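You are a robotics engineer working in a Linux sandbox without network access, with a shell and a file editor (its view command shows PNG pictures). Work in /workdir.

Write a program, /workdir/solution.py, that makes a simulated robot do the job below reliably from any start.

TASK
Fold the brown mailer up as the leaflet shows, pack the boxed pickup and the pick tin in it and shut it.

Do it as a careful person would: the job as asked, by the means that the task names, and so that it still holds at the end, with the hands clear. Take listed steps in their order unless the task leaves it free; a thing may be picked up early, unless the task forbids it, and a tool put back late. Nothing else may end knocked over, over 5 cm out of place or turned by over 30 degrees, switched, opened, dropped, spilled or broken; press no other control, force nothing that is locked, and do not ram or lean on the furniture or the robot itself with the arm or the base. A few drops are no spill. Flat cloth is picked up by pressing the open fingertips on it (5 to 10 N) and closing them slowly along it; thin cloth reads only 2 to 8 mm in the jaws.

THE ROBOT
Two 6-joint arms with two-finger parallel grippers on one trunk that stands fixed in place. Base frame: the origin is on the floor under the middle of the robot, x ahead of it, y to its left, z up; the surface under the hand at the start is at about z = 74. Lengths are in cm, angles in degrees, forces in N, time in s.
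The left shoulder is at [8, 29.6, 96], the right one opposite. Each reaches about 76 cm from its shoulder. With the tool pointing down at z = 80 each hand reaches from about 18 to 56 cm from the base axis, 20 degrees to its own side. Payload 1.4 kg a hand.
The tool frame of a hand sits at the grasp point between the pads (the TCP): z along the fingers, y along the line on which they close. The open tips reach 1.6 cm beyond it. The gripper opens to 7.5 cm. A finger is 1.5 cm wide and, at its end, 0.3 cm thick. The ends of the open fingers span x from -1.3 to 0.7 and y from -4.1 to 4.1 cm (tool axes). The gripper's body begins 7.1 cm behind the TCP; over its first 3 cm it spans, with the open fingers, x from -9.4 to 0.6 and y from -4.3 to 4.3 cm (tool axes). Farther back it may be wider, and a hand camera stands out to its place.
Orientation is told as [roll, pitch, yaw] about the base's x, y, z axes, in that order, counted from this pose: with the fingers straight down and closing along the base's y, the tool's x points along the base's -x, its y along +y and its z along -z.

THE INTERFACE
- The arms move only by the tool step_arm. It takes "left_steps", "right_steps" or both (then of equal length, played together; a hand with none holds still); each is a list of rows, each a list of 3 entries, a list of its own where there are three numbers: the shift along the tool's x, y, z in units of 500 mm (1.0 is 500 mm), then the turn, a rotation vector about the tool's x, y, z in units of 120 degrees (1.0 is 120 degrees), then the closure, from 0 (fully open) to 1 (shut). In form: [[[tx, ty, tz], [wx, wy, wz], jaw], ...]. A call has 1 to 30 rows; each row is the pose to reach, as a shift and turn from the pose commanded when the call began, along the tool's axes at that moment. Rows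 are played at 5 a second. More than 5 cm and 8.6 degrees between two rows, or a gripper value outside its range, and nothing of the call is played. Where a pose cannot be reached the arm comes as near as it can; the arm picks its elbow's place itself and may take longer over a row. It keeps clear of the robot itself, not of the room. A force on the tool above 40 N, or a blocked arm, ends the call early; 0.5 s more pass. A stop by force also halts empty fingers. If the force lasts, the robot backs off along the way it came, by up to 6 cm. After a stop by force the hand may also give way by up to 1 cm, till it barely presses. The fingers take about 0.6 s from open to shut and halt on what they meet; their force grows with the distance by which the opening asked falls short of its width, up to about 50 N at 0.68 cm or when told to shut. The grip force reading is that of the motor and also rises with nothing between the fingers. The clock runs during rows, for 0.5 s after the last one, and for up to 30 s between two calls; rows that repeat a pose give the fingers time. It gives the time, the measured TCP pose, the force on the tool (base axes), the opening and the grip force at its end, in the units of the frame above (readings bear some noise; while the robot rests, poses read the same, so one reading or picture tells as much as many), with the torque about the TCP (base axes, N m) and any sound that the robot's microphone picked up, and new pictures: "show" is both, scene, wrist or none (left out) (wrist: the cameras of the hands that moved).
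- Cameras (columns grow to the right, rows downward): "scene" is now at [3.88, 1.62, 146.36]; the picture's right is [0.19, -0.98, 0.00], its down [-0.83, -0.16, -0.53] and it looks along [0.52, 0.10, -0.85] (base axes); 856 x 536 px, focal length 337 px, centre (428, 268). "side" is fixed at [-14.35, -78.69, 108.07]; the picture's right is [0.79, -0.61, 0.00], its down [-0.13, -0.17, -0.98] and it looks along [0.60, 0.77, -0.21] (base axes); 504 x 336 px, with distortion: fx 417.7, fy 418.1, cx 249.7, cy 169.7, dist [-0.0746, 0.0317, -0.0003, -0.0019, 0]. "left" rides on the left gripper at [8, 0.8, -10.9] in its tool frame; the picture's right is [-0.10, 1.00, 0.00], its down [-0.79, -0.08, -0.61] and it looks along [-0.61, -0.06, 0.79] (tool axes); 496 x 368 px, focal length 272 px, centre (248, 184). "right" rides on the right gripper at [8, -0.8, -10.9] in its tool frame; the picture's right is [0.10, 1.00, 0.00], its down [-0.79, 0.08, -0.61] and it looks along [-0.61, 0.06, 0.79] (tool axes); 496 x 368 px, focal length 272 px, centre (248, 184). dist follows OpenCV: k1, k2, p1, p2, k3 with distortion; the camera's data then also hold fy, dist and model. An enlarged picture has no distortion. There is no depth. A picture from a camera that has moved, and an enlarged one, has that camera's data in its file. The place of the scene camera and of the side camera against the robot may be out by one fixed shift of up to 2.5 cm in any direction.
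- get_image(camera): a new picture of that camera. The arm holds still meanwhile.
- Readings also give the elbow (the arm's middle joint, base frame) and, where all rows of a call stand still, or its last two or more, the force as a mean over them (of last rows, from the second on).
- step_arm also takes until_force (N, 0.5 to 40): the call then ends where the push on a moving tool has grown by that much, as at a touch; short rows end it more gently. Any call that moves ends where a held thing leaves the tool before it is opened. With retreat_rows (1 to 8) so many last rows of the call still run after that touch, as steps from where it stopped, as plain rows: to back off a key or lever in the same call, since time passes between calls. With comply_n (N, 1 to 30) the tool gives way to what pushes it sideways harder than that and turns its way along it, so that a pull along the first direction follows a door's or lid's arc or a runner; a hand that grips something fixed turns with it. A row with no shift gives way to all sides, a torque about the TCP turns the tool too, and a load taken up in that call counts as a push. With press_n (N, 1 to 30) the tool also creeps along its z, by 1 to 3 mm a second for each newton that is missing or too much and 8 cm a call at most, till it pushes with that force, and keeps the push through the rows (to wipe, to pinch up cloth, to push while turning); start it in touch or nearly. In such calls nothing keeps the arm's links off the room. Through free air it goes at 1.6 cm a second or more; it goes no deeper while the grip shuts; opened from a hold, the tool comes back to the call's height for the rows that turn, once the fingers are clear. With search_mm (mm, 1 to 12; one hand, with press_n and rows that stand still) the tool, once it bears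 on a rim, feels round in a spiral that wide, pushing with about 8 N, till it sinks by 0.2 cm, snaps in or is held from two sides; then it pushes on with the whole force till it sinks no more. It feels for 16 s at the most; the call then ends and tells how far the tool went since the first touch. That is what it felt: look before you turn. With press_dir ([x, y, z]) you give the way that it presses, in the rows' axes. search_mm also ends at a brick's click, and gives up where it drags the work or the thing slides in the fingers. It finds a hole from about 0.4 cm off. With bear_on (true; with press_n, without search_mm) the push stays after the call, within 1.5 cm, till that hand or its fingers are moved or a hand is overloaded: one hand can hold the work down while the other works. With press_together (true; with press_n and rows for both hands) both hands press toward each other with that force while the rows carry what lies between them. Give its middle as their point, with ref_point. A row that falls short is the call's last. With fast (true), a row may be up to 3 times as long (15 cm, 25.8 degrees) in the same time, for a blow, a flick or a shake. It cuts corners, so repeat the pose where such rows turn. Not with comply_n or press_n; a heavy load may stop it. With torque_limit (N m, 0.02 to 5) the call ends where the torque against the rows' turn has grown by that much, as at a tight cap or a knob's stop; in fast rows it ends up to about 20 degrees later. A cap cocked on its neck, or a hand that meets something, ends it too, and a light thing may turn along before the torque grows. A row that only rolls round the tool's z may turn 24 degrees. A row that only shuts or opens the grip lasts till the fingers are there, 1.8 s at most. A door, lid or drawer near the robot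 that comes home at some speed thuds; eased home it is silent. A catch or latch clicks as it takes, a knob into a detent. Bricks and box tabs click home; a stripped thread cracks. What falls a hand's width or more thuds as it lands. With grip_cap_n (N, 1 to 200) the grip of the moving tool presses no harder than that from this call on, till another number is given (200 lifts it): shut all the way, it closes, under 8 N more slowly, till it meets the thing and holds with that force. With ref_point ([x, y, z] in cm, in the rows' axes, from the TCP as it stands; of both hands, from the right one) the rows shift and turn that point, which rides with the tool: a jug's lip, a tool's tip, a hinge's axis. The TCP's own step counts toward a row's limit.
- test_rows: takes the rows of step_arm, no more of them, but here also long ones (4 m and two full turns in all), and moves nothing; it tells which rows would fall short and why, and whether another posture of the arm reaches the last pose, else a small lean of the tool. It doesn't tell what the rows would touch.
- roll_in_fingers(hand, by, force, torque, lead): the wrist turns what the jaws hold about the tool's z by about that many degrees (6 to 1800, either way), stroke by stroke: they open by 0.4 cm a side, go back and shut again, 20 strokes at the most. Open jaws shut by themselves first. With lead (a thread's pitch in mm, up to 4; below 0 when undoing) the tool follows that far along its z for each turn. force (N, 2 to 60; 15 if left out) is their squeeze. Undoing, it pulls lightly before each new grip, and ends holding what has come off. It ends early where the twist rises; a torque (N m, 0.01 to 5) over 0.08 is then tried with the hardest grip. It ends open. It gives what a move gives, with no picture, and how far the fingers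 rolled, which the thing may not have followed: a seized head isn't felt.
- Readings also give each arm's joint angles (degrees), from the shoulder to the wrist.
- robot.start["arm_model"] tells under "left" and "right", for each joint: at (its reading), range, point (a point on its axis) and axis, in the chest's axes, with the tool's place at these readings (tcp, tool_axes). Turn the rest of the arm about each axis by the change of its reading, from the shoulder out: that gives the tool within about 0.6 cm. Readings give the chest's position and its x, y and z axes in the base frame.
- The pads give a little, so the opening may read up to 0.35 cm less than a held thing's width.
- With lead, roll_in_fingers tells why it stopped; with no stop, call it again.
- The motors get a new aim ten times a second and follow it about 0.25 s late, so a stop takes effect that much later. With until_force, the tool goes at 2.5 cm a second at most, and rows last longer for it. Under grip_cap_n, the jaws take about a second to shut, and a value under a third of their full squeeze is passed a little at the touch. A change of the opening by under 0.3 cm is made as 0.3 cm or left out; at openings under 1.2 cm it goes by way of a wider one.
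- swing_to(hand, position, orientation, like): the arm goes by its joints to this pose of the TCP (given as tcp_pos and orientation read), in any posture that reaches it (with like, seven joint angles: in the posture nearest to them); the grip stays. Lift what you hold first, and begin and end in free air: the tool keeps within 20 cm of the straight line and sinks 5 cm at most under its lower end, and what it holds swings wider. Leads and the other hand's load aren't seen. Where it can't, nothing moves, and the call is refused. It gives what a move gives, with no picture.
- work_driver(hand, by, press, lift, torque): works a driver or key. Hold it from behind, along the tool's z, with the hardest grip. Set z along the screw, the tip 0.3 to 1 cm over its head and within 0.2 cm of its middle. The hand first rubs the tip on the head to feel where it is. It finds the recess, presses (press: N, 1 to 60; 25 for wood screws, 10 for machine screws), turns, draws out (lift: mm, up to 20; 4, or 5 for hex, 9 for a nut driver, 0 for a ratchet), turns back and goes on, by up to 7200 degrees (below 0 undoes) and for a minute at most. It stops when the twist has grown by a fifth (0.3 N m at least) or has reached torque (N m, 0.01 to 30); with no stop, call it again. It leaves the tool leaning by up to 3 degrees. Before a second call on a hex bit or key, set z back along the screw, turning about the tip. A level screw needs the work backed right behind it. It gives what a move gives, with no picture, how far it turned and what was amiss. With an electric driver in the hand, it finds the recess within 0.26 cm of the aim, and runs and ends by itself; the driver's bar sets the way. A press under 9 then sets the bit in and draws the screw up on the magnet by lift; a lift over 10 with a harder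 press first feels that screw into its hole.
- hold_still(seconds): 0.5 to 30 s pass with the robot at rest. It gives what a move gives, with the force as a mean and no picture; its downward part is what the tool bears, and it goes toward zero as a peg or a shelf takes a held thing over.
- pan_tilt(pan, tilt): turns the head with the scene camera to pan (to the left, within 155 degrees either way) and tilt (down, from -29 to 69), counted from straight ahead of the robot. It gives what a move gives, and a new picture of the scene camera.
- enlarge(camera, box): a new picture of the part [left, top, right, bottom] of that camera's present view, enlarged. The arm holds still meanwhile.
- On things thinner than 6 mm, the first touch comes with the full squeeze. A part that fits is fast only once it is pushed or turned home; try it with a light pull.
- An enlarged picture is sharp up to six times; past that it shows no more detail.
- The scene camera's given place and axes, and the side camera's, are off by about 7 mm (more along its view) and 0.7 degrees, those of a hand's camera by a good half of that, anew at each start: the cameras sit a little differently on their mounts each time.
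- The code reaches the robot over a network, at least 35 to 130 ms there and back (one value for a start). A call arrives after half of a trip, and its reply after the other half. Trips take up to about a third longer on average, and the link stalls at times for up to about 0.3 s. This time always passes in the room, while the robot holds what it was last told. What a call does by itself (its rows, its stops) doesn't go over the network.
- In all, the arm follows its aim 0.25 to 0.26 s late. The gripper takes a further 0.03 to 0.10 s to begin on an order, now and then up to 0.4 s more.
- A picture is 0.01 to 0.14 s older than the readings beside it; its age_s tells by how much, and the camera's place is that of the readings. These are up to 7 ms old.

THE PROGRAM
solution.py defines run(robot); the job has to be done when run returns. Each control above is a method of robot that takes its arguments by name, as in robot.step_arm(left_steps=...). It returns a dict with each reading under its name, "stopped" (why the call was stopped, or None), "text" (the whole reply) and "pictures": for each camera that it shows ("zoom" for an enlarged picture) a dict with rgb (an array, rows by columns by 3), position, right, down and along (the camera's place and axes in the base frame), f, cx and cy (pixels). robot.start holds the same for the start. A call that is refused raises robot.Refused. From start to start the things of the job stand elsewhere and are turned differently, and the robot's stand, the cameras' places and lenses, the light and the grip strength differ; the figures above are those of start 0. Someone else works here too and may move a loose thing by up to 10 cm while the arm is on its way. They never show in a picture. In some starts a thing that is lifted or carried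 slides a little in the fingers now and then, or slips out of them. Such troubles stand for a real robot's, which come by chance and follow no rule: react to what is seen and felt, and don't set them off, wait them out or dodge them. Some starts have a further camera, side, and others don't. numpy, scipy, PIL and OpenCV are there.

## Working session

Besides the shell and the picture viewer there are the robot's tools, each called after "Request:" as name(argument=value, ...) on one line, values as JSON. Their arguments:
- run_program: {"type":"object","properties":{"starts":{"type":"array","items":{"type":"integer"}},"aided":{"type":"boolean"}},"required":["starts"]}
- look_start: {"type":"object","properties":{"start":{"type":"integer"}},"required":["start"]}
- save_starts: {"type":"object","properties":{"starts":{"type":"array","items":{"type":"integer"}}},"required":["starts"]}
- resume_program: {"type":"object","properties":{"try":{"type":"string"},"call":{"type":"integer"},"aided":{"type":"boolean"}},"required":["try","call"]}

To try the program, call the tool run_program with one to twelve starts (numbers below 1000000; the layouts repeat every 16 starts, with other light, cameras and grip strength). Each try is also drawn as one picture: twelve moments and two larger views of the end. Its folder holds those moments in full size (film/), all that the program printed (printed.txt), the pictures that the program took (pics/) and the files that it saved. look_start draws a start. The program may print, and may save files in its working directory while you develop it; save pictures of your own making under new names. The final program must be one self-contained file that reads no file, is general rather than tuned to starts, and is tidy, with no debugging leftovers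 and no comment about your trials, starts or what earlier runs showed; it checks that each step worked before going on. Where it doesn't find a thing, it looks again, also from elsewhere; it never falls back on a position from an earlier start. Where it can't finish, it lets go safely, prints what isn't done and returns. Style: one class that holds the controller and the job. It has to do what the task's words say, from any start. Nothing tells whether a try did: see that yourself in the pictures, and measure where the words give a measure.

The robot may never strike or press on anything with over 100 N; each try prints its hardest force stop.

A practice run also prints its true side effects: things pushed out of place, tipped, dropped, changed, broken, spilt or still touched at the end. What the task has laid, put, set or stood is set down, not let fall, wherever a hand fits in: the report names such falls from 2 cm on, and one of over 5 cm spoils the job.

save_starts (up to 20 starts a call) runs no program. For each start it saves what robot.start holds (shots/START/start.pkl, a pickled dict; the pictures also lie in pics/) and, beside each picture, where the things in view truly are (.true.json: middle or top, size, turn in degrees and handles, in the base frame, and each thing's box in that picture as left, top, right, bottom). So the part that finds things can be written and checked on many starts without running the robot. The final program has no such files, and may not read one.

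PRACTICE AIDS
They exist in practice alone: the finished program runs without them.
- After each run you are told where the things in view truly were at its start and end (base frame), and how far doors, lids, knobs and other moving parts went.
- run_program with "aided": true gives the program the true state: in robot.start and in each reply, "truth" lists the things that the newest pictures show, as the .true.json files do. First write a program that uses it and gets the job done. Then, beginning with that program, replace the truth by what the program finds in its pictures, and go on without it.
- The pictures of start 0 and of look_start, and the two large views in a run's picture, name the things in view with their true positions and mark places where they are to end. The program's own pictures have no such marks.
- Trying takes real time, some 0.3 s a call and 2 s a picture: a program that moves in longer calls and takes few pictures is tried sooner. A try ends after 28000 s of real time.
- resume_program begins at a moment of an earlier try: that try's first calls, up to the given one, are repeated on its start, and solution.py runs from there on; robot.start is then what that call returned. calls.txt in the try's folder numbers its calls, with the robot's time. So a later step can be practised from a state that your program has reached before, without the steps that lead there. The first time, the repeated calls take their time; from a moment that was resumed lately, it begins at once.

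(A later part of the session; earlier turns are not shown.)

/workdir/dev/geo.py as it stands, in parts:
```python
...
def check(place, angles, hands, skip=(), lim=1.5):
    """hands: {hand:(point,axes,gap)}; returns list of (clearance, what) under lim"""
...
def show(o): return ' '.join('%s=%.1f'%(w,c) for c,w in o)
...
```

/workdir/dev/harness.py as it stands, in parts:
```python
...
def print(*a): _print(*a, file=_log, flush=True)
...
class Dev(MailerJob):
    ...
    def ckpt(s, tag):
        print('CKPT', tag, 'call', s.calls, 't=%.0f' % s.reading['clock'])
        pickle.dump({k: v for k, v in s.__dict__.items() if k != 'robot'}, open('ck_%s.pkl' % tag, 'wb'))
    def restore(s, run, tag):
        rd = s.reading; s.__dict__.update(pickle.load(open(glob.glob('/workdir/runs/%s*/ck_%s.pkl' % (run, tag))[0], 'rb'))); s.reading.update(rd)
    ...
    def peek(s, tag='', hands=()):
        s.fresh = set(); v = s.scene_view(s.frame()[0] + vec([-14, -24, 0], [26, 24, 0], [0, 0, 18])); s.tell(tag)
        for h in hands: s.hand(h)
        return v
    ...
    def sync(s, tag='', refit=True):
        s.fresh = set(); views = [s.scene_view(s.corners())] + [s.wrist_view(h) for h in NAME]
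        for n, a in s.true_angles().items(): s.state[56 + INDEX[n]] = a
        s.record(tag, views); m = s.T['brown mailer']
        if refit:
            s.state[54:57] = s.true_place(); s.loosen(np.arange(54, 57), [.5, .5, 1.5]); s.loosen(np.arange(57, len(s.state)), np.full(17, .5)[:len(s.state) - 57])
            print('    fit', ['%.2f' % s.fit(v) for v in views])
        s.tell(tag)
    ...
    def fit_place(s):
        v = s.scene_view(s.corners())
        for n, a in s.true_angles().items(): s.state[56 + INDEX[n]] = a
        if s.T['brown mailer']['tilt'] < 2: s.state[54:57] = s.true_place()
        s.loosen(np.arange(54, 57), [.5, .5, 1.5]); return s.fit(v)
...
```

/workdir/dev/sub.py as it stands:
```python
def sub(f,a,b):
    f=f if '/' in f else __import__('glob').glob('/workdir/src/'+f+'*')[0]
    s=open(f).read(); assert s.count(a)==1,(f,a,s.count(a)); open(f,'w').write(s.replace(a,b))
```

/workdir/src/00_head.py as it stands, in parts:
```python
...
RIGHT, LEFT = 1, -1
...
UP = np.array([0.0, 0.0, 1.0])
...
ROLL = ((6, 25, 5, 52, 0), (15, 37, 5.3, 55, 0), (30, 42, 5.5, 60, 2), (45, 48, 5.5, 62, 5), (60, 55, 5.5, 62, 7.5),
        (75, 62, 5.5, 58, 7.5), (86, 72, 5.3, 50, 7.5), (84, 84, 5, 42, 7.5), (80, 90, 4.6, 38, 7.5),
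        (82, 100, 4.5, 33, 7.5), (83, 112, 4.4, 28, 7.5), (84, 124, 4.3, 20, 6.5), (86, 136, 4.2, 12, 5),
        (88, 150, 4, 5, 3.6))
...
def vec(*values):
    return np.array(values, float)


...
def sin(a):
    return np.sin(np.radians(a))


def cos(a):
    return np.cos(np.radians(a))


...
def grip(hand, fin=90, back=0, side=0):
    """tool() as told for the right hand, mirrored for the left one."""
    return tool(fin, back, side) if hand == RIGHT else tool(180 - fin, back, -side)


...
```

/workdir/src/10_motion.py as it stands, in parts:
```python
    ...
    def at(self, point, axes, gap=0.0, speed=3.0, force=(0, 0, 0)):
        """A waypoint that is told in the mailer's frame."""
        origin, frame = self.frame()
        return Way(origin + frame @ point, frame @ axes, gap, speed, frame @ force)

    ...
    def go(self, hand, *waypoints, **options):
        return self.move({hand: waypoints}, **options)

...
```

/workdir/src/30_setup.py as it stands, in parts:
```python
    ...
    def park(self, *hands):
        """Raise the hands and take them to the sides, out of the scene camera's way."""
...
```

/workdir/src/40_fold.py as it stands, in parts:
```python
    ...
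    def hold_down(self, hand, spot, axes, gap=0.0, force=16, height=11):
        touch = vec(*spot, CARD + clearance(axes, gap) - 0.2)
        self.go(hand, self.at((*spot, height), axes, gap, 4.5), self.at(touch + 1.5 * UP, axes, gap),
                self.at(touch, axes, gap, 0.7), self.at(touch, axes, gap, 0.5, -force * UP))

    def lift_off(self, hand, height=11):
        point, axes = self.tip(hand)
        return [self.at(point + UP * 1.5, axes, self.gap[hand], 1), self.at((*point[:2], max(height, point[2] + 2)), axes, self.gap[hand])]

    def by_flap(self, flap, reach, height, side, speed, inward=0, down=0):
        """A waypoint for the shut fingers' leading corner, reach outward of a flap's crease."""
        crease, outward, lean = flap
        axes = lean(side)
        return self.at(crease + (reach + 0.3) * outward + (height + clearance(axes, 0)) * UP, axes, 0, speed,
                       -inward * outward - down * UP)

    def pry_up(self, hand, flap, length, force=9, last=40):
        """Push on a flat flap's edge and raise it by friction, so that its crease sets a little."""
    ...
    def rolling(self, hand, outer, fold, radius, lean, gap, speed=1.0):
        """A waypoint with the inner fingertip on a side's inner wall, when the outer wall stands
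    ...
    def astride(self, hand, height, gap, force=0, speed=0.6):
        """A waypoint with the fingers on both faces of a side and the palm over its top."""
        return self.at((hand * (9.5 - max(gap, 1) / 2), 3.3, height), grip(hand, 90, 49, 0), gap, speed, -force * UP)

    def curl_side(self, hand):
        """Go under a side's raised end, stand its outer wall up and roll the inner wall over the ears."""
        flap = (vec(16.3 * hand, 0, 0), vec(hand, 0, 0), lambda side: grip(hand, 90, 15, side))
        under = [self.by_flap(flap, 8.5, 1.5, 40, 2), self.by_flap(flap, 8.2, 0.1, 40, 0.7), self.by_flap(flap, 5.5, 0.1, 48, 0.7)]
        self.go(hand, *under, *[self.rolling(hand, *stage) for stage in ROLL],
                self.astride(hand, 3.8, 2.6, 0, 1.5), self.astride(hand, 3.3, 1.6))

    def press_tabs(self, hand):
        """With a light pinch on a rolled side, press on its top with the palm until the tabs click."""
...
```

```bash
cd /workdir && for e in e5 e19 e21 e22 e25 e29; do echo "=== $e"; cat dev/$e.py; done; ls runs | tail -5; dev/l
```

```text
=== e5
CAL=[((2,17,12),90,0,0),((2,15,11),90,20,45),((-2,15,11),130,35,0),((-5,14,12),175,30,0),((6,16,9),90,15,10),((0,14,13),90,50,10),((-2,15,12),170,25,-40)]
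def run(robot):
    d=Dev(robot); d.park(); d.call('pan_tilt',pan=0,tilt=62); d.scene_view()
    d.state[54:57]=d.true_place()
    print(d.fit(d.scene_view(d.corners()),(40,40,25,15,8,4,3,3)))
    d.calibrate(CAL); d.park(); d.note_bias(); d.sync('start')
    d.slide_blank(RIGHT,vec(30,0,-90)); d.park(); d.sync('slid'); d.ckpt('slid')
    for h in (RIGHT,LEFT):
        d.hold_down(-h,(-3*h,18),grip(-h,90,15,35)); d.hand(-h,'hold')
        path=d.push_flap_over(h,(8.2*h,19),(h,0),5.85,lambda sd:grip(h,90,15,sd)); d.peek('over',(h,-h))
        for t in ((0,10,20,30,60) if h==RIGHT else (10,)):
            d.wait(t); d.go(h,*path[-2:-9:-1]); d.peek('rest+%d'%t); d.go(h,*path[-8:])
        d.go(h,*path[-2:-9:-1])
        d.move({k:d.lift_off(k) for k in NAME}); d.park(); d.sync('wing')
    d.ckpt('wings')
=== e19
def run(robot):
    d=Dev(robot); d.restore('015','slid'); h=RIGHT; N=['front','back','lid',('wing',h)]
    d.slide_blank(vec(34,2,-92),8); d.park(); d.sync('P1')
    d.hold_down(-h,(.5*h,18.5),grip(-h,90,25,15)); d.fit_place()
    flap=(vec(8.2*h,18.7,0),vec(h,0,0),lambda sd:grip(h,90,18,sd))
    d.go(h,d.by_flap(flap,7,9,0,4.5))
    for i in range(3):
        d.pry_up(h,flap,5.85,9); d.peek('pried'); d.fit_place()
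        if d.true_angles()['wing',h]>6: break
    d.go(h,d.by_flap(flap,7,1.5,40,2),d.by_flap(flap,6.8,.1,40,.7),d.by_flap(flap,4.4,.1,52,.7),d.by_flap(flap,4.7,.1,55,.7))
    d.go(-h,*d.lift_off(-h,5))
    d.hold_down(-h,(5*h,-8),grip(-h,180,30,15),height=5); d.fit_place()
    d.go(h,d.behind_lid(h,2,5,12.3,1),d.behind_lid(h,3,6,9,1)); d.peek('in',(h,))
    path=[d.behind_lid(h,min(10,t/2),t,9) for t in (8,15,22,30,38,45)]
    d.go(h,*path); d.wait(8); d.go(h,*path[-2::-1]); d.peek('down')
    d.go(-h,*d.lift_off(-h,7)); d.peek('free')
    d.hold_down(-h,(4*h,-2),grip(-h,180,28,-14),height=7); d.peek('held',(-h,)); d.fit_place()
    d.go(h,*[d.behind_lid(h,a,0,9) for a in range(15,101,10)]); d.peek('A'); d.wait(4)
    d.go(h,*[d.behind_lid(h,a,0,9) for a in (90,75,60,48)]); d.peek('rest')
    d.go(-h,*d.lift_off(-h,7)); d.fit_place()
    d.hold_down(-h,(-18.5*h,0),grip(-h,180,38,0),7.5,22,height=7); d.fit_place()
    path=[d.behind_lid(h,a,0,np.interp(a,(55,100),(9,6))) for a in range(55,146,10)]
    d.go(h,*path); d.peek('B',(h,)); d.wait(10)
    d.go(h,*path[-2:1:-1]); d.go(h,d.behind_lid(h,72,aside=17))
    d.move({k:d.lift_off(k) for k in NAME}); d.park(); d.sync('B')
    d.slide_blank(vec(39,0,-90),12); d.park(); d.sync('slid'); d.ckpt('slid')
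    d.hold_down(-h,(-1.5*h,2),grip(-h,180,38,-4),0,18); d.fit_place(); d.peek('hold',(-h,))
    flap=(vec(2*h,-5.64,0),vec(0,-1,0),lambda sd:grip(h,180,33,-sd))
    path=d.roll_up(flap,6.81,d.angle('front')+3,143)
    d.go(h,d.by_flap(flap,7.5,9,5,4.5),d.by_flap(flap,7.5,1.0,5,1.5),*path); d.peek('over',(h,-h)); d.wait(10); d.go(h,*path[-2:4:-1])
    d.go(h,*d.lift_off(h)); d.go(-h,*d.lift_off(-h)); d.park(); d.sync('front'); d.ckpt('front')
    for h in (RIGHT,LEFT):
        d.hold_down(-h,(-4*h,-1.3),grip(-h,180,20,0),0,20,13); d.fit_place(); d.peek('hold',(-h,))
        for wall in ('back','front'):
            ear=(wall+' ear',h); w=d.behind_ear(h,wall,d.angle(ear)-18,7,3,0)
            d.go(h,w._replace(point=w.point+vec(0,-3*h,9),speed=4.5),w,d.behind_ear(h,wall,d.angle(ear)-18,push=0)); d.peek('by',(h,))
            path=[d.behind_ear(h,wall,a) for a in range(5,156,15)]
            d.trace(h,path,[ear,wall,'lid'],3 if h==RIGHT else 11); d.wait(6)
            d.go(h,*[d.behind_ear(h,wall,a,push=0) for a in (140,120,100,80,65)]); d.peek('rest')
            w=d.behind_ear(h,wall,65,push=0,speed=3); d.go(h,w._replace(point=w.point+vec(0,-6*h,7)))
        d.go(-h,*d.lift_off(-h,13)); d.park(); d.sync('ears'); d.ckpt('ears%d'%h)
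=== e21
def run(robot):
    d=Dev(robot); d.restore('037','front')
    for h in (RIGHT,LEFT):
        d.hold_down(-h,(-4*h,-1),grip(-h,180,20,0),0,20,13); d.fit_place()
        for wall in ('back','front'):
            ear=(wall+' ear',h); w=d.behind_ear(h,wall,-22,7,3,0)
            d.go(h,w._replace(point=w.point+vec(0,-3*h,9),speed=4.5),w,d.behind_ear(h,wall,-25,push=0))
            path=[d.behind_ear(h,wall,a) for a in range(5,156,15)]
            d.trace(h,path,[ear,wall,'lid',('wing',h)],3 if h==RIGHT else 11); d.wait(6)
            d.go(h,*[d.behind_ear(h,wall,a,push=0) for a in (140,120,100,80,65)])
            w=d.behind_ear(h,wall,65,push=0,speed=3); d.go(h,w._replace(point=w.point+vec(0,-7*h,5))); d.peek('rest')
        d.go(h,*d.lift_off(h,13)); d.go(-h,*d.lift_off(-h,13)); d.park(); d.sync('ears'); d.ckpt('ears%d'%h)
=== e22
def run(robot):
    d=Dev(robot); d.restore('039','ears1'); d.shove(LEFT,'boxed pickup',(40,44))
    for h in (LEFT,):
        d.hold_down(-h,(-4*h,-1),grip(-h,180,20,0),0,20,13); d.fit_place()
        for wall in ('back','front'):
            ear=(wall+' ear',h); w=d.behind_ear(h,wall,-22,7,3,0)
            d.go(h,w._replace(point=w.point+vec(0,-3*h,9),speed=4.5),w,d.behind_ear(h,wall,-25,push=0))
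            path=[d.behind_ear(h,wall,a) for a in range(5,156,15)]
            d.trace(h,path,[ear,wall,'lid',('wing',h)],11); d.wait(6)
            d.go(h,*[d.behind_ear(h,wall,a,push=0) for a in (140,120,100,80,65)])
            w=d.behind_ear(h,wall,65,push=0,speed=3); d.go(h,w._replace(point=w.point+vec(0,-7*h,5))); d.peek('rest')
        d.go(h,*d.lift_off(h,13)); d.go(-h,*d.lift_off(-h,13)); d.park(); d.sync('ears'); d.ckpt('ears')
    h=RIGHT; N=[(n,h) for n in ('outer','top','inner','front ear','back ear')]+['front','back']
    d.hold_down(-h,(-4.3*h,-1),grip(-h,180,23,0),0,20,13); d.fit_place()
    flap=(vec(9.33*h,0,0),vec(h,0,0),lambda sd:grip(h,90,15,sd))
    d.go(h,d.by_flap(flap,15,9,0,4.5)); d.pry_up(h,flap,14.25,6,16); d.peek('pried')
    P=lambda x,z,sd,b=15,sp=1:d.at((h*x,-.5,z),grip(h,90,b,sd),0,sp)
    d.go(h,d.by_flap(flap,15.5,1.5,40,2),d.by_flap(flap,15.2,.1,40,.7),d.by_flap(flap,12.7,.1,48,.7))
    d.trace(h,[P(21.3,4,50),P(19.5,6.5,55),P(17,6,62),P(14.5,4.5,65,20),P(12,4,65,25),P(9.8,4,65,28)],N); d.ckpt('up')
    path=[d.astride(h,(9.6,4),(9.6-g*cos(65),4+g*sin(65))) for g in (3,5,7.3)]
    for a,z in ((55,4),(80,4),(100,4),(120,3.5),(135,3.2),(150,2.8),(165,2.5),(180,2.4)):
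        path.append(d.astride(h,(9.6,z),vec(8.8,7.0)+4.5*vec(-sin(a),cos(a))+.3*vec(cos(a),sin(a))))
    d.trace(h,path,N)
    w=path[-1]; d.go(h,w._replace(gap=0),w._replace(gap=0),grip_cap_n=30); d.peek('pinch',(h,))
    d.go(h,w._replace(gap=4),w._replace(gap=4)); d.peek('open')
    d.go(h,*d.lift_off(h,13)); d.go(-h,*d.lift_off(-h,13)); d.park(); d.sync('side'); d.ckpt('side')
=== e25
def run(robot):
    d=Dev(robot); d.restore('040','ears'); d.carrying=False
    for h in (RIGHT,LEFT):
        N=[(n,h) for n in ('outer','top','inner','front ear','back ear')]+['front','back']
        d.hold_down(-h,(-4.3*h,0),grip(-h,90,30,12),0,20,13); d.fit_place()
        if h==RIGHT:
            for w in ('front','back'): d.square_wall(h,w); d.peek(w)
            d.ckpt('square')
        flap=(vec(16.3*h,0,0),vec(h,0,0),lambda sd:grip(h,90,15,sd))
        d.go(h,d.by_flap(flap,8,9,0,4.5)); d.pry_up(h,flap,7.28,9,52); d.peek('pried')
        d.go(h,d.by_flap(flap,8.5,1.5,40,2),d.by_flap(flap,8.2,.1,40,.7),d.by_flap(flap,5.5,.1,48,.7))
        d.go(h,*[d.rolling(h,*p) for p in ((6,25,5,52,0),(15,37,5.3,55,0),(30,42,5.5,60,2),(45,48,5.5,62,5),(60,55,5.5,62,7.5))])
        path=[d.rolling(h,*p) for p in ((75,62,5.5,58,7.5),(86,72,5.3,50,7.5),(88,88,5,40,7.5),(80,98,4.5,35,7.5),(78,110,4.3,28,7.5),(82,122,4.3,20,6.5),(86,135,4.3,12,5),(90,148,4.5,5,None),(90,165,4.7,0,None),(90,180,4.7,0,None))]
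        d.trace(h,path[:6],N,3); d.trace(h,path[6:],N,1 if h==RIGHT else 4)
        w=path[-1]; d.go(h,w._replace(gap=0),w._replace(gap=0),grip_cap_n=30); d.peek('pinch',(h,))
        d.go(h,w._replace(gap=3),w._replace(gap=3)); d.peek('open')
        d.go(h,*d.lift_off(h,13)); d.go(-h,*d.lift_off(-h,13)); d.park(); d.sync('side'); d.ckpt('side%d'%h)
=== e29
def run(robot):
    d=Dev(robot); d.restore('048','curl'); h=RIGHT
    P=lambda z,gap,F=0,sp=.6,y=3,b=50:d.at((h*(9.5-max(gap,1)/2),y,z),grip(h,90,b,0),gap,sp,-F*UP)
    d.go(h,P(3.8,2.6,0,1.5),P(3.3,1.6)); d.go(h,P(3.3,0),P(3.3,0),grip_cap_n=12); d.peek('pinch',(h,))
    d.go(-h,*d.lift_off(-h,9))
    for wall in ('front','back'): d.square_wall(-h,wall,93); d.peek(wall,(h,))
    d.go(-h,d.at((-3.5,-1,12),grip(-h,180,30,0),7.5),d.at((-3.5,-1,8.5),grip(-h,180,30,0),7.5)); d.ckpt('clamped')
    d.go(h,P(3.3,0),P(3.3,0),grip_cap_n=4); d.peek('cap4',(h,))
    for z,F in ((2.7,8),(2.5,14),(2.4,20)):
        d.go(h,P(z,0,F)); d.peek('z%.1f'%z,(h,))
    d.closeup(-h,(8.6,-1,1.3),65); d.closeup(-h,(8.6,-1,7),65); d.closeup(h,(8.6,-5,6.5),90)
    d.go(h,P(2.4,1.3,20),P(2.4,1.3,20)); d.peek('gap1.3',(h,)); d.closeup(-h,(8.6,-1,1.3),65)
    d.go(h,P(2.4,0,20),P(2.4,0,20),grip_cap_n=25); d.peek('cap25',(h,)); d.closeup(-h,(8.6,-1,1.3),65)
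    d.go(h,P(2.6,0,0)); d.go(h,P(2.6,3),P(3.5,3)); d.peek('open',(h,))
050_start13
051_start13
052_start13
053_start13
054_start13
== runs/054_start13
SOUND 216 ['heard: click, click']
False
pressed    t=415 [37.8, 0.4, 74.1] -85.0 0 front=91 back=90 lid=-3 tuck=-1 Rfe=90 Rbe?=89 Rw=9 Ro=90 Rt=89 Ri=90 Lfe=90 Lbe=86 Lw=-1
     right tip [8.82 3.17 2.85] lag [-0.03 -0.14 -0.15] rot [-0.4  0.1 -0. ] F [-1.   2.5 -2.9] w 1.34
    fit ['0.92', '0.92', '0.92']
side1      t=420 [37.8, 0.5, 74.1] -85.0 0 front?=91 back?=90 lid=-3 tuck=-1 Rfe=90 Rbe=90 Rw=9 Ro=90 Rt=89 Ri=90 Lfe=90 Lbe=86 Lw=-1
CKPT side1 call 224 t=420
hold       t=426 [37.8, 0.5, 74.1] -85.0 0 front=91 back=90 lid=-3 tuck?=-1 Rfe=90 Rbe=90 Rw=9 Ro=90 Rt=89 Ri=90 Lfe=90 Lbe=86 Lw?=-1
pried      t=438 [37.8, 0.5, 74.1] -85.0 0 front=91 back=90 lid=-2 tuck?=-1 Rfe=90 Rbe=90 Rw?=9 Ro=90 Rt=89 Ri=90 Lfe=90 Lbe=86 Lw?=-1 Lt=2 Li=14
curled     t=450 [37.8, 0.4, 74.1] -85.0 0 front=91 back=88 lid?=-2 tuck?=-1 Rfe=90 Rbe=90 Rw?=9 Ro=90 Rt?=89 Ri=90 Lfe=89 Lbe=89 Lw=-1 Lo=88 Lt=92 Li=48
     left tip [-7.93  4.62  4.59] lag [0.78 1.34 1.26] rot [ 3.4 -2.7  0.7] F [-2.2 -0.1  3.7] w 3.2
pinch      t=451 [37.8, 0.4, 74.1] -85.0 0 front=91 back=88 lid?=-2 tuck?=-1 Rfe=90 Rbe=90 Rw?=9 Ro=90 Rt?=89 Ri=90 Lfe=90 Lbe=90 Lw=-1 Lo=90 Lt=98 Li=63
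     left tip [-8.54  4.43  4.33] lag [0.46 1.15 1.01] rot [ 3.2 -1.8  1. ] F [1.5 2.2 2.8] w 1.89
False
pressed    t=461 [37.6, 0.5, 74.1] -84.0 0 front=91 back=88 lid?=-2 tuck?=-1 Rfe=90 Rbe=90 Rw?=9 Ro=90 Rt=89 Ri=90 Lfe=90 Lbe=89 Lw?=-1 Lo=89 Lt=97 Li=65
     left tip [-8.44  3.55  3.08] lag [0.41 0.26 0.07] rot [ 0.5 -1.9  0.4] F [ 1.7  3.7 -7.4] w 2.3
    fit ['0.89', '0.90', '0.59']
side2      t=470 [37.4, 0.4, 74.1] -84.0 0 front?=91 back?=88 lid?=-2 tuck?=-1 Rfe=90 Rbe=90 Rw=9 Ro=90 Rt=89 Ri=90 Lfe=90 Lbe=86 Lw=-1 Lo=50 Lt=57 Li=36
CKPT side2 call 251 t=470
{'name': 'pick tin', 'centre': [36.5, -35.6, 74.8], 'size': [5.4, 5.4, 1.7], 'yaw': 139.0, 'tilt': 0, 'foot_top_z': [74.0, 75.7]}
w 5.22
     right tip [35.86 -5.5   0.57] lag [ 0.08 -0.09  0.02] rot [-0.   0.1 -0. ] F [-1.1  1.2  0.8] w 5.22
     right tip [35.74 -5.56  9.44] lag [-0.04 -0.15 -0.11] rot [-0.1  0.1  0.1] F [-0.9  0.8 -2.9] w 5.22
over       t=480 [37.4, 0.4, 74.1] -84.0 0 front=91 back=88 lid=-2 tuck=-1 Rfe=90 Rbe=90 Rw=9 Ro=90 Rt=89 Ri=90 Lfe=90 Lbe?=86 Lw?=-1 Lo?=50 Lt?=57 Li=36
     right tip [ 3.11 -2.09  9.66] lag [-0.09 -0.09  0.11] rot [-0.1  0.2  0.2] F [ 1.9 -2.8  0.2] w 5.22
down       t=482 [37.3, 0.3, 74.1] -84.0 0 front=90 back=88 lid=-2 tuck?=-1 Rfe=90 Rbe=90 Rw=9 Ro=90 Rt=89 Ri=90 Lfe=90 Lbe=86 Lw?=-1 Lo=50 Lt?=57 Li?=36
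     right tip [ 3.05 -1.41  1.  ] lag [-0.15  0.09  0.14] rot [ 0.   0.2 -0.3] F [ 0.2 -0.3  1.9] w 5.22
    fit ['0.89', '0.90', '0.61']
pick tin   t=488 [37.3, 0.3, 74.1] -84.0 0 front?=90 back?=88 lid?=-2 tuck?=-1 Rfe=90 Rbe=90 Rw=9 Ro=90 Rt=89 Ri=90 Lfe=90 Lbe=86 Lw=-1 Lo=50 Lt=57 Li=36
{'name': 'pick tin', 'centre': [36.7, -2.7, 75.1], 'size': [5.4, 5.4, 1.7], 'yaw': 144.0, 'tilt': 0, 'foot_top_z': [74.3, 76.0]}
{'name': 'boxed pickup', 'centre': [40.0, 43.9, 75.3], 'size': [9.0, 5.0, 2.7], 'yaw': -11.0, 'tilt': 0, 'foot_top_z': [74.0, 76.7]}
w 4.99
     left tip [-42.93   6.37   1.36] lag [ 0.03 -0.    0.16] rot [-0.1  0.2  0.1] F [-0.1 -0.3 -0.8] w 4.99
     left tip [-42.86   6.28  10.04] lag [ 0.1  -0.09 -0.15] rot [-0.6 -0.   0. ] F [-0.9 -0.5 -4.3] w 4.99
over       t=499 [35.4, -11.1, 74.1] -93.0 0 front=90 back=88 lid=-2 tuck=-1 Rfe?=90 Rbe?=90 Rw=9 Ro?=90 Rt=89 Ri?=90 Lfe=90 Lbe=86 Lo=50 Lt=57 Li=36
     left tip [-3.38 -0.71 10.07] lag [-0.18 -0.22 -0.13] rot [-0.7 -0.1 -0.3] F [-3.2 -2.8 -1.6] w 4.99
down       t=501 [36.1, -15.6, 74.2] -90.0 0 front=90 back=88 lid=-2 tuck?=-1 Rfe=90 Rbe?=90 Rw=9 Ro?=90 Rt=89 Ri?=90 Lfe=90 Lbe=85 Lt=68 Li=42
     left tip [-3.49 -0.32  1.75] lag [-0.3  -0.33  0.26] rot [-0.7  0.5 -0. ] F [-1.2 -0.8  7.7] w 4.99
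    fit ['0.76', '0.75', '0.63']
boxed pickup t=506 [36.1, -15.8, 74.1] -90.0 0 front=90 back=88 lid=-2 tuck=-1 Rfe=90 Rbe=90 Rw=9 Ro=90 Rt=89 Ri=90 Lfe=90 Lbe=85 Lo?=16 Lt?=57 Li?=36
{'name': 'boxed pickup', 'centre': [37.6, 4.1, 75.3], 'size': [9.0, 5.0, 2.7], 'yaw': 7.0, 'tilt': 0, 'foot_top_z': [74.0, 76.7]}
CKPT packed call 275 t=506
```

```bash
cd /workdir && cat dev/tail.py && python3 - <<'E'
import sys; sys.path.insert(0,'dev')
from sub import sub
sub('10',"self.clicks += str(reply.get('sound')).count('click')","self.clicks += ' '.join(re.findall('heard:.*', reply['text'])).count('click')")
sub('40',"""    def astride(self, hand, height, gap, force=0, speed=0.6):
        \"\"\"A waypoint with the fingers on both faces of a side and the palm over its top.\"\"\"
        return self.at((hand * (9.5 - max(gap, 1) / 2), 3.3, height), grip(hand, 90, 49, 0), gap, speed, -force * UP)""",
"""    def astride(self, hand, height, gap, force=0, speed=0.6, back=49):
        \"\"\"A waypoint with the fingers on both faces of a side and the palm over its top.\"\"\"
        point = (hand * (9.5 - max(gap, 1) / 2), np.interp(back, (28, 49), (0, 3.3)), height)
        return self.at(point, grip(hand, 90, back, 0), gap, speed, -force * UP)""")
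sub('40',"""*[self.rolling(hand, *stage) for stage in ROLL],
                self.astride(hand, 3.8, 2.6, 0, 1.5), self.astride(hand, 3.3, 1.6))""","""*[self.rolling(hand, *stage) for stage in ROLL])""")
E
cat > dev/e31.py <<'E'
def run(robot):
    d=Dev(robot); d.restore('054','side1'); h=LEFT
    d.hold_down(-h,(-3*h,0),grip(-h,90,30,4),0,20,13); d.fit_place()
    flap=(vec(16.3*h,0,0),vec(h,0,0),lambda sd:grip(h,90,15,sd))
    d.go(h,d.by_flap(flap,8,9,0,4.5)); d.pry_up(h,flap,7.28,9,52)
    d.clicks=0; d.curl_side(h); d.peek('curled',(h,)); d.ckpt('curled')
    for z,g in ((2.6,3.6),(1.9,3.2),(1.8,2.4),(1.8,1.7),(1.8,1.0)):
        d.go(h,*[d.astride(h,z,g,back=28)]*2,grip_cap_n=20); d.peek('z%.1f g%.1f'%(z,g),(h,))
    print(d.clicks)
    d.go(h,*[d.astride(h,1.8,0,back=28)]*2,grip_cap_n=20); d.peek('pinch',(h,)); print(d.clicks)
    if d.clicks<2:
        d.go(h,d.astride(h,2.5,1.8,back=28),d.astride(h,3.3,1.6)); print(d.press_tabs(h)); d.peek('pressed',(h,))
    d.go(h,d.astride(h,3.3,3,back=28),d.astride(h,11,3,0,2,28)); d.park(h); d.go(-h,*d.lift_off(-h,13)); d.park(); d.sync('side2'); d.ckpt('side2')
E
dev/mk e31
```

```text
_run=run
def run(robot):
    try: _run(robot)
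    except Abort: pass
```

Request:
resume_program(try="054_start13", call=224, aided=true)

```text
start 13: the program ran to its end; ended at 450 s after 11 calls; force stops 0; side effects: spares box is still touched; spares box left side is still touched; spares box left inner is still touched; picture: runs/055_start13/film.png
truly, at the start (base frame, cm): brown mailer middle [35.2, -3.3, 74.1], turned -79.0 degrees; boxed pickup middle [46.8, 24.4, 75.3], turned -12.0 degrees; brown mailer inside top [35.6, -3.2, 74.3], turned -79.0 degrees; pick tin middle [36.5, -35.6, 74.8], turned 139.0 degrees; brown mailer left outer wall middle [32.9, 9.3, 74.1], turned to -0.0 degrees (shut 90.0, open 0.0); brown mailer left wall top middle [32.2, 13.0, 74.1], turned to 0.0 degrees (shut 90.0, open 0.0); brown mailer left front ear middle [24.3, 6.4, 74.1], turned to -0.0 degrees (shut 90.0, open 0.0); brown mailer left inner wall middle [31.5, 16.6, 74.1], turned to 0.0 degrees (shut 90.0, open 0.0); brown mailer left back ear middle [41.9, 9.6, 74.1], turned to 0.0 degrees (shut 90.0, open 0.0); brown mailer front wall middle [26.3, -5.0, 74.1], turned to 0.0 degrees (shut 90.0, open 0.0); brown mailer back wall middle [44.2, -1.6, 74.1], turned to -0.0 degrees (shut 90.0, open 0.0); brown mailer right wall top middle [38.3, -19.6, 74.1], turned to 0.0 degrees (shut 90.0, open 0.0); brown mailer right inner wall middle [38.9, -23.3, 74.1], turned to 0.0 degrees (shut 90.0, open 0.0); brown mailer right front ear middle [28.5, -16.3, 74.1], turned to -0.0 degrees (shut 90.0, open 0.0); brown mailer right outer wall middle [37.6, -15.9, 74.1], turned to -0.0 degrees (shut 90.0, open 0.0); brown mailer left lid wing middle [51.0, 10.6, 74.1], turned to 0.0 degrees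 (shut 90.0, open 0.0)
truly, at the end (base frame, cm): brown mailer middle [37.8, 0.4, 74.1], turned -85.0 degrees; boxed pickup middle [40.0, 43.9, 75.3], turned -11.0 degrees; brown mailer inside top [38.2, 0.5, 74.3], turned -85.0 degrees; pick tin middle [36.5, -35.6, 74.8], turned 139.0 degrees; brown mailer left inner wall middle [37.3, 6.9, 78.4], turned to 53.2 degrees (shut 90.0, open 0.0); brown mailer left wall top middle [37.1, 9.3, 81.1], turned to 88.1 degrees (shut 90.0, open 0.0); brown mailer left outer wall middle [37.0, 9.7, 77.6], turned to 90.3 degrees (shut 90.0, open 0.0); brown mailer left back ear middle [40.2, 9.7, 77.5], turned to 90.0 degrees (shut 90.0, open 0.0); brown mailer left front ear middle [34.0, 9.1, 77.4], turned to 90.5 degrees (shut 90.0, open 0.0); brown mailer right inner wall middle [38.6, -8.2, 77.7], turned to 90.0 degrees (shut 90.0, open 0.0); brown mailer front wall middle [32.2, 0.0, 77.6], turned to 90.7 degrees (shut 90.0, open 0.0); brown mailer right outer wall middle [38.6, -8.9, 77.6], turned to 89.6 degrees (shut 90.0, open 0.0); brown mailer right front ear middle [35.5, -8.8, 77.4], turned to 89.5 degrees (shut 90.0, open 0.0); brown mailer right back ear middle [41.7, -8.3, 77.5], turned to 89.5 degrees (shut 90.0, open 0.0); brown mailer back wall middle [43.5, 0.9, 77.6], turned to 89.8 degrees (shut 90.0, open 0.0); brown mailer right wall top middle [38.6, -8.5, 81.1], turned to 89.4 degrees (shut 90.0, open 0.0)
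truly, parts that move: brown mailer left outer wall turns from 90 (shut) to 0 (open) degrees: -0 at the start, -0 to 90.3 on the way, 90.3 at the end; brown mailer left wall top turns from 90 (shut) to 0 (open) degrees: 0 at the start, 0 to 88.1 on the way, 88.1 at the end; brown mailer left front ear turns from 90 (shut) to 0 (open) degrees: -0 at the start, -0 to 90.5 on the way, 90.5 at the end; brown mailer left inner wall turns from 90 (shut) to 0 (open) degrees: 0 at the start, 0 to 53.3 on the way, 53.2 at the end; brown mailer left back ear turns from 90 (shut) to 0 (open) degrees: 0 at the start, 0 to 90 on the way, 90 at the end; brown mailer front wall turns from 90 (shut) to 0 (open) degrees: 0 at the start, 0 to 90.9 on the way, 90.7 at the end; brown mailer back wall turns from 90 (shut) to 0 (open) degrees: -0 at the start, -0 to 90.4 on the way, 89.8 at the end; brown mailer right wall top turns from 90 (shut) to 0 (open) degrees: 0 at the start, 0 to 90.3 on the way, 89.4 at the end
```

```bash
cd /workdir && dev/l
```

```text
== runs/055_start13
curled     t=449 [37.8, 0.5, 74.1] -85.0 0 front=91 back=90 lid?=-2 tuck?=-1 Rfe=90 Rbe=90 Rw?=9 Ro=90 Rt=89 Ri=90 Lfe=90 Lbe=89 Lw?=-1 Lo=86 Lt=78 Li=52
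     left tip [-7.63 -0.09  4.28] lag [0.75 0.43 0.42] rot [ 1.2 -2.  -0.3] F [-0.9 -1.   3.3] w 5.18
CKPT curled call 233 t=449
SHORT 234 left hand ou(row 3: the arm would meet the other arm; short by 0.5 cm and 2.0 degrees)
abort      t=450 [37.8, 0.4, 74.1] -85.0 0 front=91 back=90 lid?=-2 tuck?=-1 Rfe=90 Rbe=90 Rw?=9 Ro=90 Rt=89 Ri=90 Lfe=90 Lbe=90 Lw?=-1 Lo=90 Lt=88 Li=53
     right tip [ 3.16 -0.42  0.04] lag [-1.92  2.77  1.65] rot [ 5.5  4.7 -1. ] F [ 2.3 -2.5 33.9] w 0.0
     left tip [-7.56  0.63  3.84] lag [0.81 1.14 0.02] rot [1.5 1.5 0.2] F [-7.9 -2.6  5.6] w 3.49
```

```bash
cd /workdir && cat > dev/e31.py <<'E'
def run(robot):
    d=Dev(robot); d.restore('054','side1'); h=LEFT; hand=h
    d.hold_down(-h,(-3*h,0),grip(-h,90,30,4),0,20,13); d.fit_place()
    flap=(vec(16.3*h,0,0),vec(h,0,0),lambda sd:grip(h,90,15,sd))
    d.go(h,d.by_flap(flap,8,9,0,4.5)); d.pry_up(h,flap,7.28,9,52)
    d.clicks=0
    under = [d.by_flap(flap, 8.5, 1.5, 40, 2), d.by_flap(flap, 8.2, 0.1, 40, 0.7), d.by_flap(flap, 5.5, 0.1, 48, 0.7)]
    d.go(h,*under,*[d.rolling(h,*s) for s in ROLL[:12]],grip_cap_n=20); d.peek('rolled',(h,))
    d.go(-h,*d.lift_off(-h,6),d.at((-9*h,-2,14),grip(-h,130,30,10))); d.peek('free',(h,)); d.ckpt('free')
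    d.go(h,*[d.rolling(h,*s) for s in ROLL[12:]]); d.peek('curled',(h,))
    for z,g in ((2.6,3.6),(1.9,3.2),(1.8,2.4),(1.8,1.7),(1.8,1.0)):
        d.go(h,*[d.astride(h,z,g,back=28)]*2,grip_cap_n=20); d.peek('z%.1f g%.1f'%(z,g),(h,))
    print(d.clicks)
    d.go(h,*[d.astride(h,1.8,0,back=28)]*2,grip_cap_n=20); d.peek('pinch',(h,)); print(d.clicks)
    if d.clicks<2:
        d.go(h,d.astride(h,2.5,1.8,back=28),d.astride(h,3.3,1.6)); print(d.press_tabs(h)); d.peek('pressed',(h,))
    d.go(h,d.astride(h,3.3,3,back=28),d.astride(h,11,3,0,2,28)); d.park(); d.sync('side2'); d.ckpt('side2')
E
dev/mk e31
```

```text
(no output)
```

Request:
resume_program(try="054_start13", call=224, aided=true)

```text
start 13: the program ran to its end; ended at 474 s after 36 calls; force stops 0; side effects: none; picture: runs/056_start13/film.png
truly, at the start (base frame, cm): brown mailer middle [35.2, -3.3, 74.1], turned -79.0 degrees; boxed pickup middle [46.8, 24.4, 75.3], turned -12.0 degrees; brown mailer inside top [35.6, -3.2, 74.3], turned -79.0 degrees; pick tin middle [36.5, -35.6, 74.8], turned 139.0 degrees; brown mailer left outer wall middle [32.9, 9.3, 74.1], turned to -0.0 degrees (shut 90.0, open 0.0); brown mailer left wall top middle [32.2, 13.0, 74.1], turned to 0.0 degrees (shut 90.0, open 0.0); brown mailer left front ear middle [24.3, 6.4, 74.1], turned to -0.0 degrees (shut 90.0, open 0.0); brown mailer left inner wall middle [31.5, 16.6, 74.1], turned to 0.0 degrees (shut 90.0, open 0.0); brown mailer left back ear middle [41.9, 9.6, 74.1], turned to 0.0 degrees (shut 90.0, open 0.0); brown mailer front wall middle [26.3, -5.0, 74.1], turned to 0.0 degrees (shut 90.0, open 0.0); brown mailer back wall middle [44.2, -1.6, 74.1], turned to -0.0 degrees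 (shut 90.0, open 0.0); brown mailer right wall top middle [38.3, -19.6, 74.1], turned to 0.0 degrees (shut 90.0, open 0.0); brown mailer right inner wall middle [38.9, -23.3, 74.1], turned to 0.0 degrees (shut 90.0, open 0.0); brown mailer right front ear middle [28.5, -16.3, 74.1], turned to -0.0 degrees (shut 90.0, open 0.0); brown mailer right outer wall middle [37.6, -15.9, 74.1], turned to -0.0 degrees (shut 90.0, open 0.0); brown mailer left lid wing middle [51.0, 10.6, 74.1], turned to 0.0 degrees (shut 90.0, open 0.0)
truly, at the end (base frame, cm): brown mailer middle [37.8, 0.2, 74.1], turned -85.0 degrees; boxed pickup middle [40.0, 43.9, 75.3], turned -11.0 degrees; brown mailer inside top [38.2, 0.3, 74.3], turned -85.0 degrees; pick tin middle [36.5, -35.6, 74.8], turned 139.0 degrees; brown mailer left lid wing middle [42.7, 11.5, 86.5], turned to -0.9 degrees (shut 90.0, open 0.0); brown mailer right lid wing middle [44.2, -10.0, 86.5], turned to 9.0 degrees (shut 90.0, open 0.0); brown mailer left wall top middle [37.0, 9.2, 81.1], turned to 79.9 degrees (shut 90.0, open 0.0); brown mailer right wall top middle [38.6, -8.8, 81.1], turned to 89.4 degrees (shut 90.0, open 0.0); brown mailer left outer wall middle [36.9, 9.5, 77.6], turned to 89.7 degrees (shut 90.0, open 0.0); brown mailer left front ear middle [33.9, 8.9, 77.4], turned to 89.5 degrees (shut 90.0, open 0.0); brown mailer left inner wall middle [37.0, 8.8, 77.8], turned to 99.4 degrees (shut 90.0, open 0.0); brown mailer right outer wall middle [38.6, -9.1, 77.6], turned to 89.6 degrees (shut 90.0, open 0.0); brown mailer left back ear middle [40.1, 9.5, 77.5], turned to 89.5 degrees (shut 90.0, open 0.0); brown mailer right inner wall middle [38.5, -8.4, 77.7], turned to 90.0 degrees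 (shut 90.0, open 0.0); brown mailer right back ear middle [41.7, -8.5, 77.5], turned to 89.5 degrees (shut 90.0, open 0.0); brown mailer tuck flap middle [44.0, 0.8, 95.1], turned to -1.2 degrees (shut 90.0, open 0.0)
truly, parts that move: brown mailer left outer wall turns from 90 (shut) to 0 (open) degrees: -0 at the start, -0 to 90 on the way, 89.7 at the end; brown mailer left wall top turns from 90 (shut) to 0 (open) degrees: 0 at the start, 0 to 97.7 on the way, 79.9 at the end; brown mailer left front ear turns from 90 (shut) to 0 (open) degrees: -0 at the start, -0 to 90.4 on the way, 89.5 at the end; brown mailer left inner wall turns from 90 (shut) to 0 (open) degrees: 0 at the start, 0 to 110.5 on the way, 99.4 at the end; brown mailer left back ear turns from 90 (shut) to 0 (open) degrees: 0 at the start, 0 to 89.6 on the way, 89.5 at the end; brown mailer front wall turns from 90 (shut) to 0 (open) degrees: 0 at the start, 0 to 90.7 on the way, 90.6 at the end; brown mailer back wall turns from 90 (shut) to 0 (open) degrees: -0 at the start, -0 to 89.8 on the way, 89.7 at the end; brown mailer right wall top turns from 90 (shut) to 0 (open) degrees: 0 at the start, 0 to 89.4 on the way, 89.4 at the end
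```

```bash
cd /workdir && dev/l | sed 's/front=.*Lfe/Lfe/'
```

```text
== runs/056_start13
rolled     t=448 [37.8, 0.5, 74.1] -85.0 0 Lfe=90 Lbe=89 Lw=-1 Lo=87 Lt=68 Li=44
     left tip [-8.09 -0.24  4.96] lag [0.54 0.27 0.46] rot [ 0.6 -1.8  0. ] F [-1.7 -2.1  2.3] w 6.62
free       t=451 [37.8, 0.4, 74.1] -85.0 0 Lfe=90 Lbe=89 Lw=-1 Lo=86 Lt=69 Li=43
     left tip [-8.13 -0.25  4.96] lag [0.5  0.26 0.46] rot [ 0.4 -1.6  0.1] F [-1.7 -1.8  2.2] w 6.62
CKPT free call 235 t=451
curled     t=453 [37.8, 0.8, 74.1] -85.0 0 Lfe=90 Lbe=89 Lw=-1 Lo=86 Lt=72 Li=60
     left tip [-7.7  -0.05  4.23] lag [0.68 0.46 0.38] rot [ 1.1 -1.9 -0.2] F [-1.4 -0.3  3.1] w 4.86
z2.6 g3.6  t=454 [37.9, 0.5, 74.1] -85.0 0 Lfe=90 Lbe=90 Lw=-1 Lo=90 Lt=92 Li=59
     left tip [-7.65  0.11  2.73] lag [0.05 0.11 0.12] rot [ 0.3 -0.2 -0.2] F [-2.1 -2.3  1.7] w 3.46
z1.9 g3.2  t=456 [37.8, 0.3, 74.1] -85.0 0 Lfe=90 Lbe=90 Lw=-1 Lo=89 Lt=98 Li=60
     left tip [-7.76  0.19  2.09] lag [0.15 0.19 0.19] rot [ 0.5 -0.3  0.1] F [-0.8  0.6  3.8] w 3.07
z1.8 g2.4  t=458 [37.8, 0.3, 74.1] -85.0 0 Lfe=90 Lbe=90 Lw=-1 Lo=90 Lt=92 Li=71
     left tip [-8.08  0.26  1.88] lag [0.22 0.27 0.08] rot [ 0.4 -0.4  0.4] F [-0.1  0.2  0.9] w 2.5
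z1.8 g1.7  t=459 [37.8, 0.2, 74.2] -86.0 0 Lfe=90 Lbe=90 Lw=-1 Lo=89 Lt=83 Li=84
     left tip [-8.17  0.2   1.89] lag [0.49 0.21 0.07] rot [ 0.5 -1.4  0.4] F [-1.6 -0.4  1.7] w 2.11
z1.8 g1.0  t=460 [37.9, 0.1, 74.1] -86.0 0 Lfe=90 Lbe=90 Lw=-1 Lo=90 Lt=73 Li=100
     left tip [-8.44  0.3   1.96] lag [0.57 0.31 0.15] rot [ 0.5 -1.6  0.6] F [1.8 1.5 0.1] w 1.54
0
pinch      t=461 [37.9, 0.1, 74.2] -85.0 1 Lfe=90 Lbe=90 Lw=-1 Lo=90 Lt=71 Li=109
     left tip [-8.6   0.2   1.92] lag [0.41 0.21 0.11] rot [ 0.6 -1.   0.1] F [0.7 0.8 0.9] w 0.9
0
SOUND 253 ['heard: click, click']
True
pressed    t=469 [38.1, 0.3, 74.2] -85.0 1 Lfe=90 Lbe=90 Lw=-1 Lo=90 Lt=80 Li=100
     left tip [-8.97  3.74  3.14] lag [0.03 0.44 0.13] rot [ 0.9 -0.3  0.2] F [2.2 0.1 0.2] w 0.9
    fit ['0.88', '0.89', '0.84']
side2      t=474 [37.8, 0.2, 74.1] -85.0 0 front?=91 back?=90 lid?=-2 tuck=-1 Rfe?=90 Rbe=90 Rw=9 Ro=90 Rt=89 Ri=90 Lfe=90 Lbe=90 Lw=-1 Lo=90 Lt=80 Li=99
CKPT side2 call 260 t=474
```

```bash
cd /workdir
cat > dev/g10.py <<'E'
exec(open('/workdir/dev/geo.py').read())
BOX={'front':90,'back':90}
for s in (1,-1): BOX.update({('front ear',s):90,('back ear',s):90,('outer',s):90,('top',s):90,('inner',s):90})
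for place in ((37.5,0,-90),(38.5,-8,-90)):
  for h in (1,-1):
    print(place,h,'tuck')
    hold=(vec(-7.2*h,5.64,10.5),grip(-h,180,65,0),0.3)
    for a in (-15,0,30,60,90,120,150,170):
        al,on=vec(0,-sin(a),cos(a)),vec(0,-cos(a),-sin(a))
        p=vec(3*h,5.64,18.04)+4.6*al-.5*on; A=grip(h,180,40,np.interp(a,(0,60,170),(15,0,-35)))
        print('  ',a,show(check(place,{**BOX,'tuck':max(a,0)},{h:(p,A,0),-h:hold},[(h,'tuck'),(-h,'lid'),(-h,('wing',-h))],1.5)))
    print(' wing')
    hold=(vec(-4*h,-5.64,4.5),grip(-h,180,30,0),0.3)
    for a in (-20,0,30,60,90,120,150,170):
        al,on=vec(h*cos(a),-sin(a),0),vec(-h*sin(a),-cos(a),0)
        p=vec(8.2*h,5.64,12.2)+4.6*al-.6*on; A=grip(h,90,np.interp(a,(20,75,150),(5,28,50)),62)
        print('  ',a,show(check(place,{**BOX,'tuck':98,('wing',h):max(a,0),('wing',-h):93},{h:(p,A,0),-h:hold},[(h,('wing',h)),(-h,'front')],1.5)))
E
python3 dev/g10.py
```

```text
(37.5, 0, -90) 1 tuck
   -15 R:ik[ 23  49  75 174 -42 -59]=0.4 L:Lw/body=0.4 L:tuck/finger=1.0
   0 L:Lw/body=0.4 L:tuck/finger=1.0 R:ik[ 24  45  78 174 -42 -58]=1.1
   30 L:Lw/body=0.4 L:tuck/finger=1.0
   60 L:Lw/body=0.4 L:tuck/finger=1.0
   90 L:Lw/body=0.4 L:tuck/finger=1.0
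   120 L:Lw/body=0.4 L:tuck/finger=0.9
   150 L:Lw/body=0.4 L:tuck/finger=0.7
   170 L:tuck/tip=0.1 L:Lw/body=0.4 R:lid/tip=0.7
 wing
   -20 L:tuck/body=0.8 L:Lw/body=1.0
   0 L:tuck/body=0.8 L:Lw/body=1.0
   30 L:tuck/body=0.8 L:Lw/body=1.0
   60 L:tuck/body=0.8 L:Lw/body=1.0
   90 L:tuck/body=0.8 L:Lw/body=1.0
   120 L:tuck/body=0.8 L:Lw/body=1.0
   150 L:tuck/body=0.8 L:Lw/body=1.0 R:tuck/finger=1.4
   170 R:tuck/finger=0.7 L:tuck/body=0.8 R:lid/tip=0.9 L:Lw/body=1.0
(37.5, 0, -90) -1 tuck
   -15 L:ik[-23  49  75 174  42  59]=0.4 R:Rw/body=0.4 R:tuck/finger=1.0
   0 R:Rw/body=0.4 R:tuck/finger=1.0 L:ik[-24  45  78 174  42  58]=1.1
   30 R:Rw/body=0.4 R:tuck/finger=1.0
   60 R:Rw/body=0.4 R:tuck/finger=1.0
   90 R:Rw/body=0.4 R:tuck/finger=1.0
   120 R:Rw/body=0.4 R:tuck/finger=0.9
   150 R:Rw/body=0.4 R:tuck/finger=0.7
   170 R:tuck/tip=0.1 R:Rw/body=0.4 L:lid/tip=0.7
 wing
   -20 R:tuck/body=0.8 R:Rw/body=1.0
   0 R:tuck/body=0.8 R:Rw/body=1.0
   30 R:tuck/body=0.8 R:Rw/body=1.0
   60 R:tuck/body=0.8 R:Rw/body=1.0
   90 R:tuck/body=0.8 R:Rw/body=1.0
   120 R:tuck/body=0.8 R:Rw/body=1.0
   150 R:tuck/body=0.8 R:Rw/body=1.0 L:tuck/finger=1.4
   170 L:tuck/finger=0.7 R:tuck/body=0.8 L:lid/tip=0.9 R:Rw/body=1.0
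(38.5, -8, -90) 1 tuck
   -15 R:ik[ 14  47  76 183 -42 -72]=-1.1 L:Lw/body=0.4 L:tuck/finger=1.0
   0 R:ik[ 14  43  79 183 -42 -72]=-0.5 L:Lw/body=0.4 L:tuck/finger=1.0
   30 L:Lw/body=0.4 L:tuck/finger=1.0
   60 L:Lw/body=0.4 L:tuck/finger=1.0
   90 L:Lw/body=0.4 L:tuck/finger=1.0
   120 L:Lw/body=0.4 L:tuck/finger=0.9
   150 L:Lw/body=0.4 L:tuck/finger=0.7
   170 L:tuck/tip=0.1 L:Lw/body=0.4 R:lid/tip=0.7
 wing
   -20 L:tuck/body=0.8 L:Lw/body=1.0
   0 L:tuck/body=0.8 L:Lw/body=1.0
   30 L:tuck/body=0.8 L:Lw/body=1.0
   60 L:tuck/body=0.8 L:Lw/body=1.0
   90 L:tuck/body=0.8 L:Lw/body=1.0
   120 L:tuck/body=0.8 L:Lw/body=1.0
   150 L:tuck/body=0.8 L:Lw/body=1.0 R:tuck/finger=1.4
   170 R:tuck/finger=0.7 L:tuck/body=0.8 R:lid/tip=0.9 L:Lw/body=1.0
(38.5, -8, -90) -1 tuck
   -15 L:ik[-31  64  64 168  41  49]=-5.5 R:Rw/body=0.4 R:tuck/finger=1.0
   0 L:ik[-32  63  63 167  41  48]=-4.2 R:Rw/body=0.4 R:tuck/finger=1.0
   30 R:Rw/body=0.4 R:tuck/finger=1.0
   60 R:Rw/body=0.4 R:tuck/finger=1.0
   90 R:Rw/body=0.4 R:tuck/finger=1.0
   120 R:Rw/body=0.4 R:tuck/finger=0.9
   150 R:Rw/body=0.4 R:tuck/finger=0.7
   170 R:tuck/tip=0.1 R:Rw/body=0.4 L:lid/tip=0.7
 wing
   -20 R:tuck/body=0.8 R:Rw/body=1.0
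   0 R:tuck/body=0.8 R:Rw/body=1.0
   30 R:tuck/body=0.8 R:Rw/body=1.0
   60 R:tuck/body=0.8 R:Rw/body=1.0
   90 R:tuck/body=0.8 R:Rw/body=1.0
   120 R:tuck/body=0.8 R:Rw/body=1.0
   150 R:tuck/body=0.8 R:Rw/body=1.0 L:tuck/finger=1.4
   170 L:tuck/finger=0.7 R:tuck/body=0.8 L:lid/tip=0.9 R:Rw/body=1.0
```

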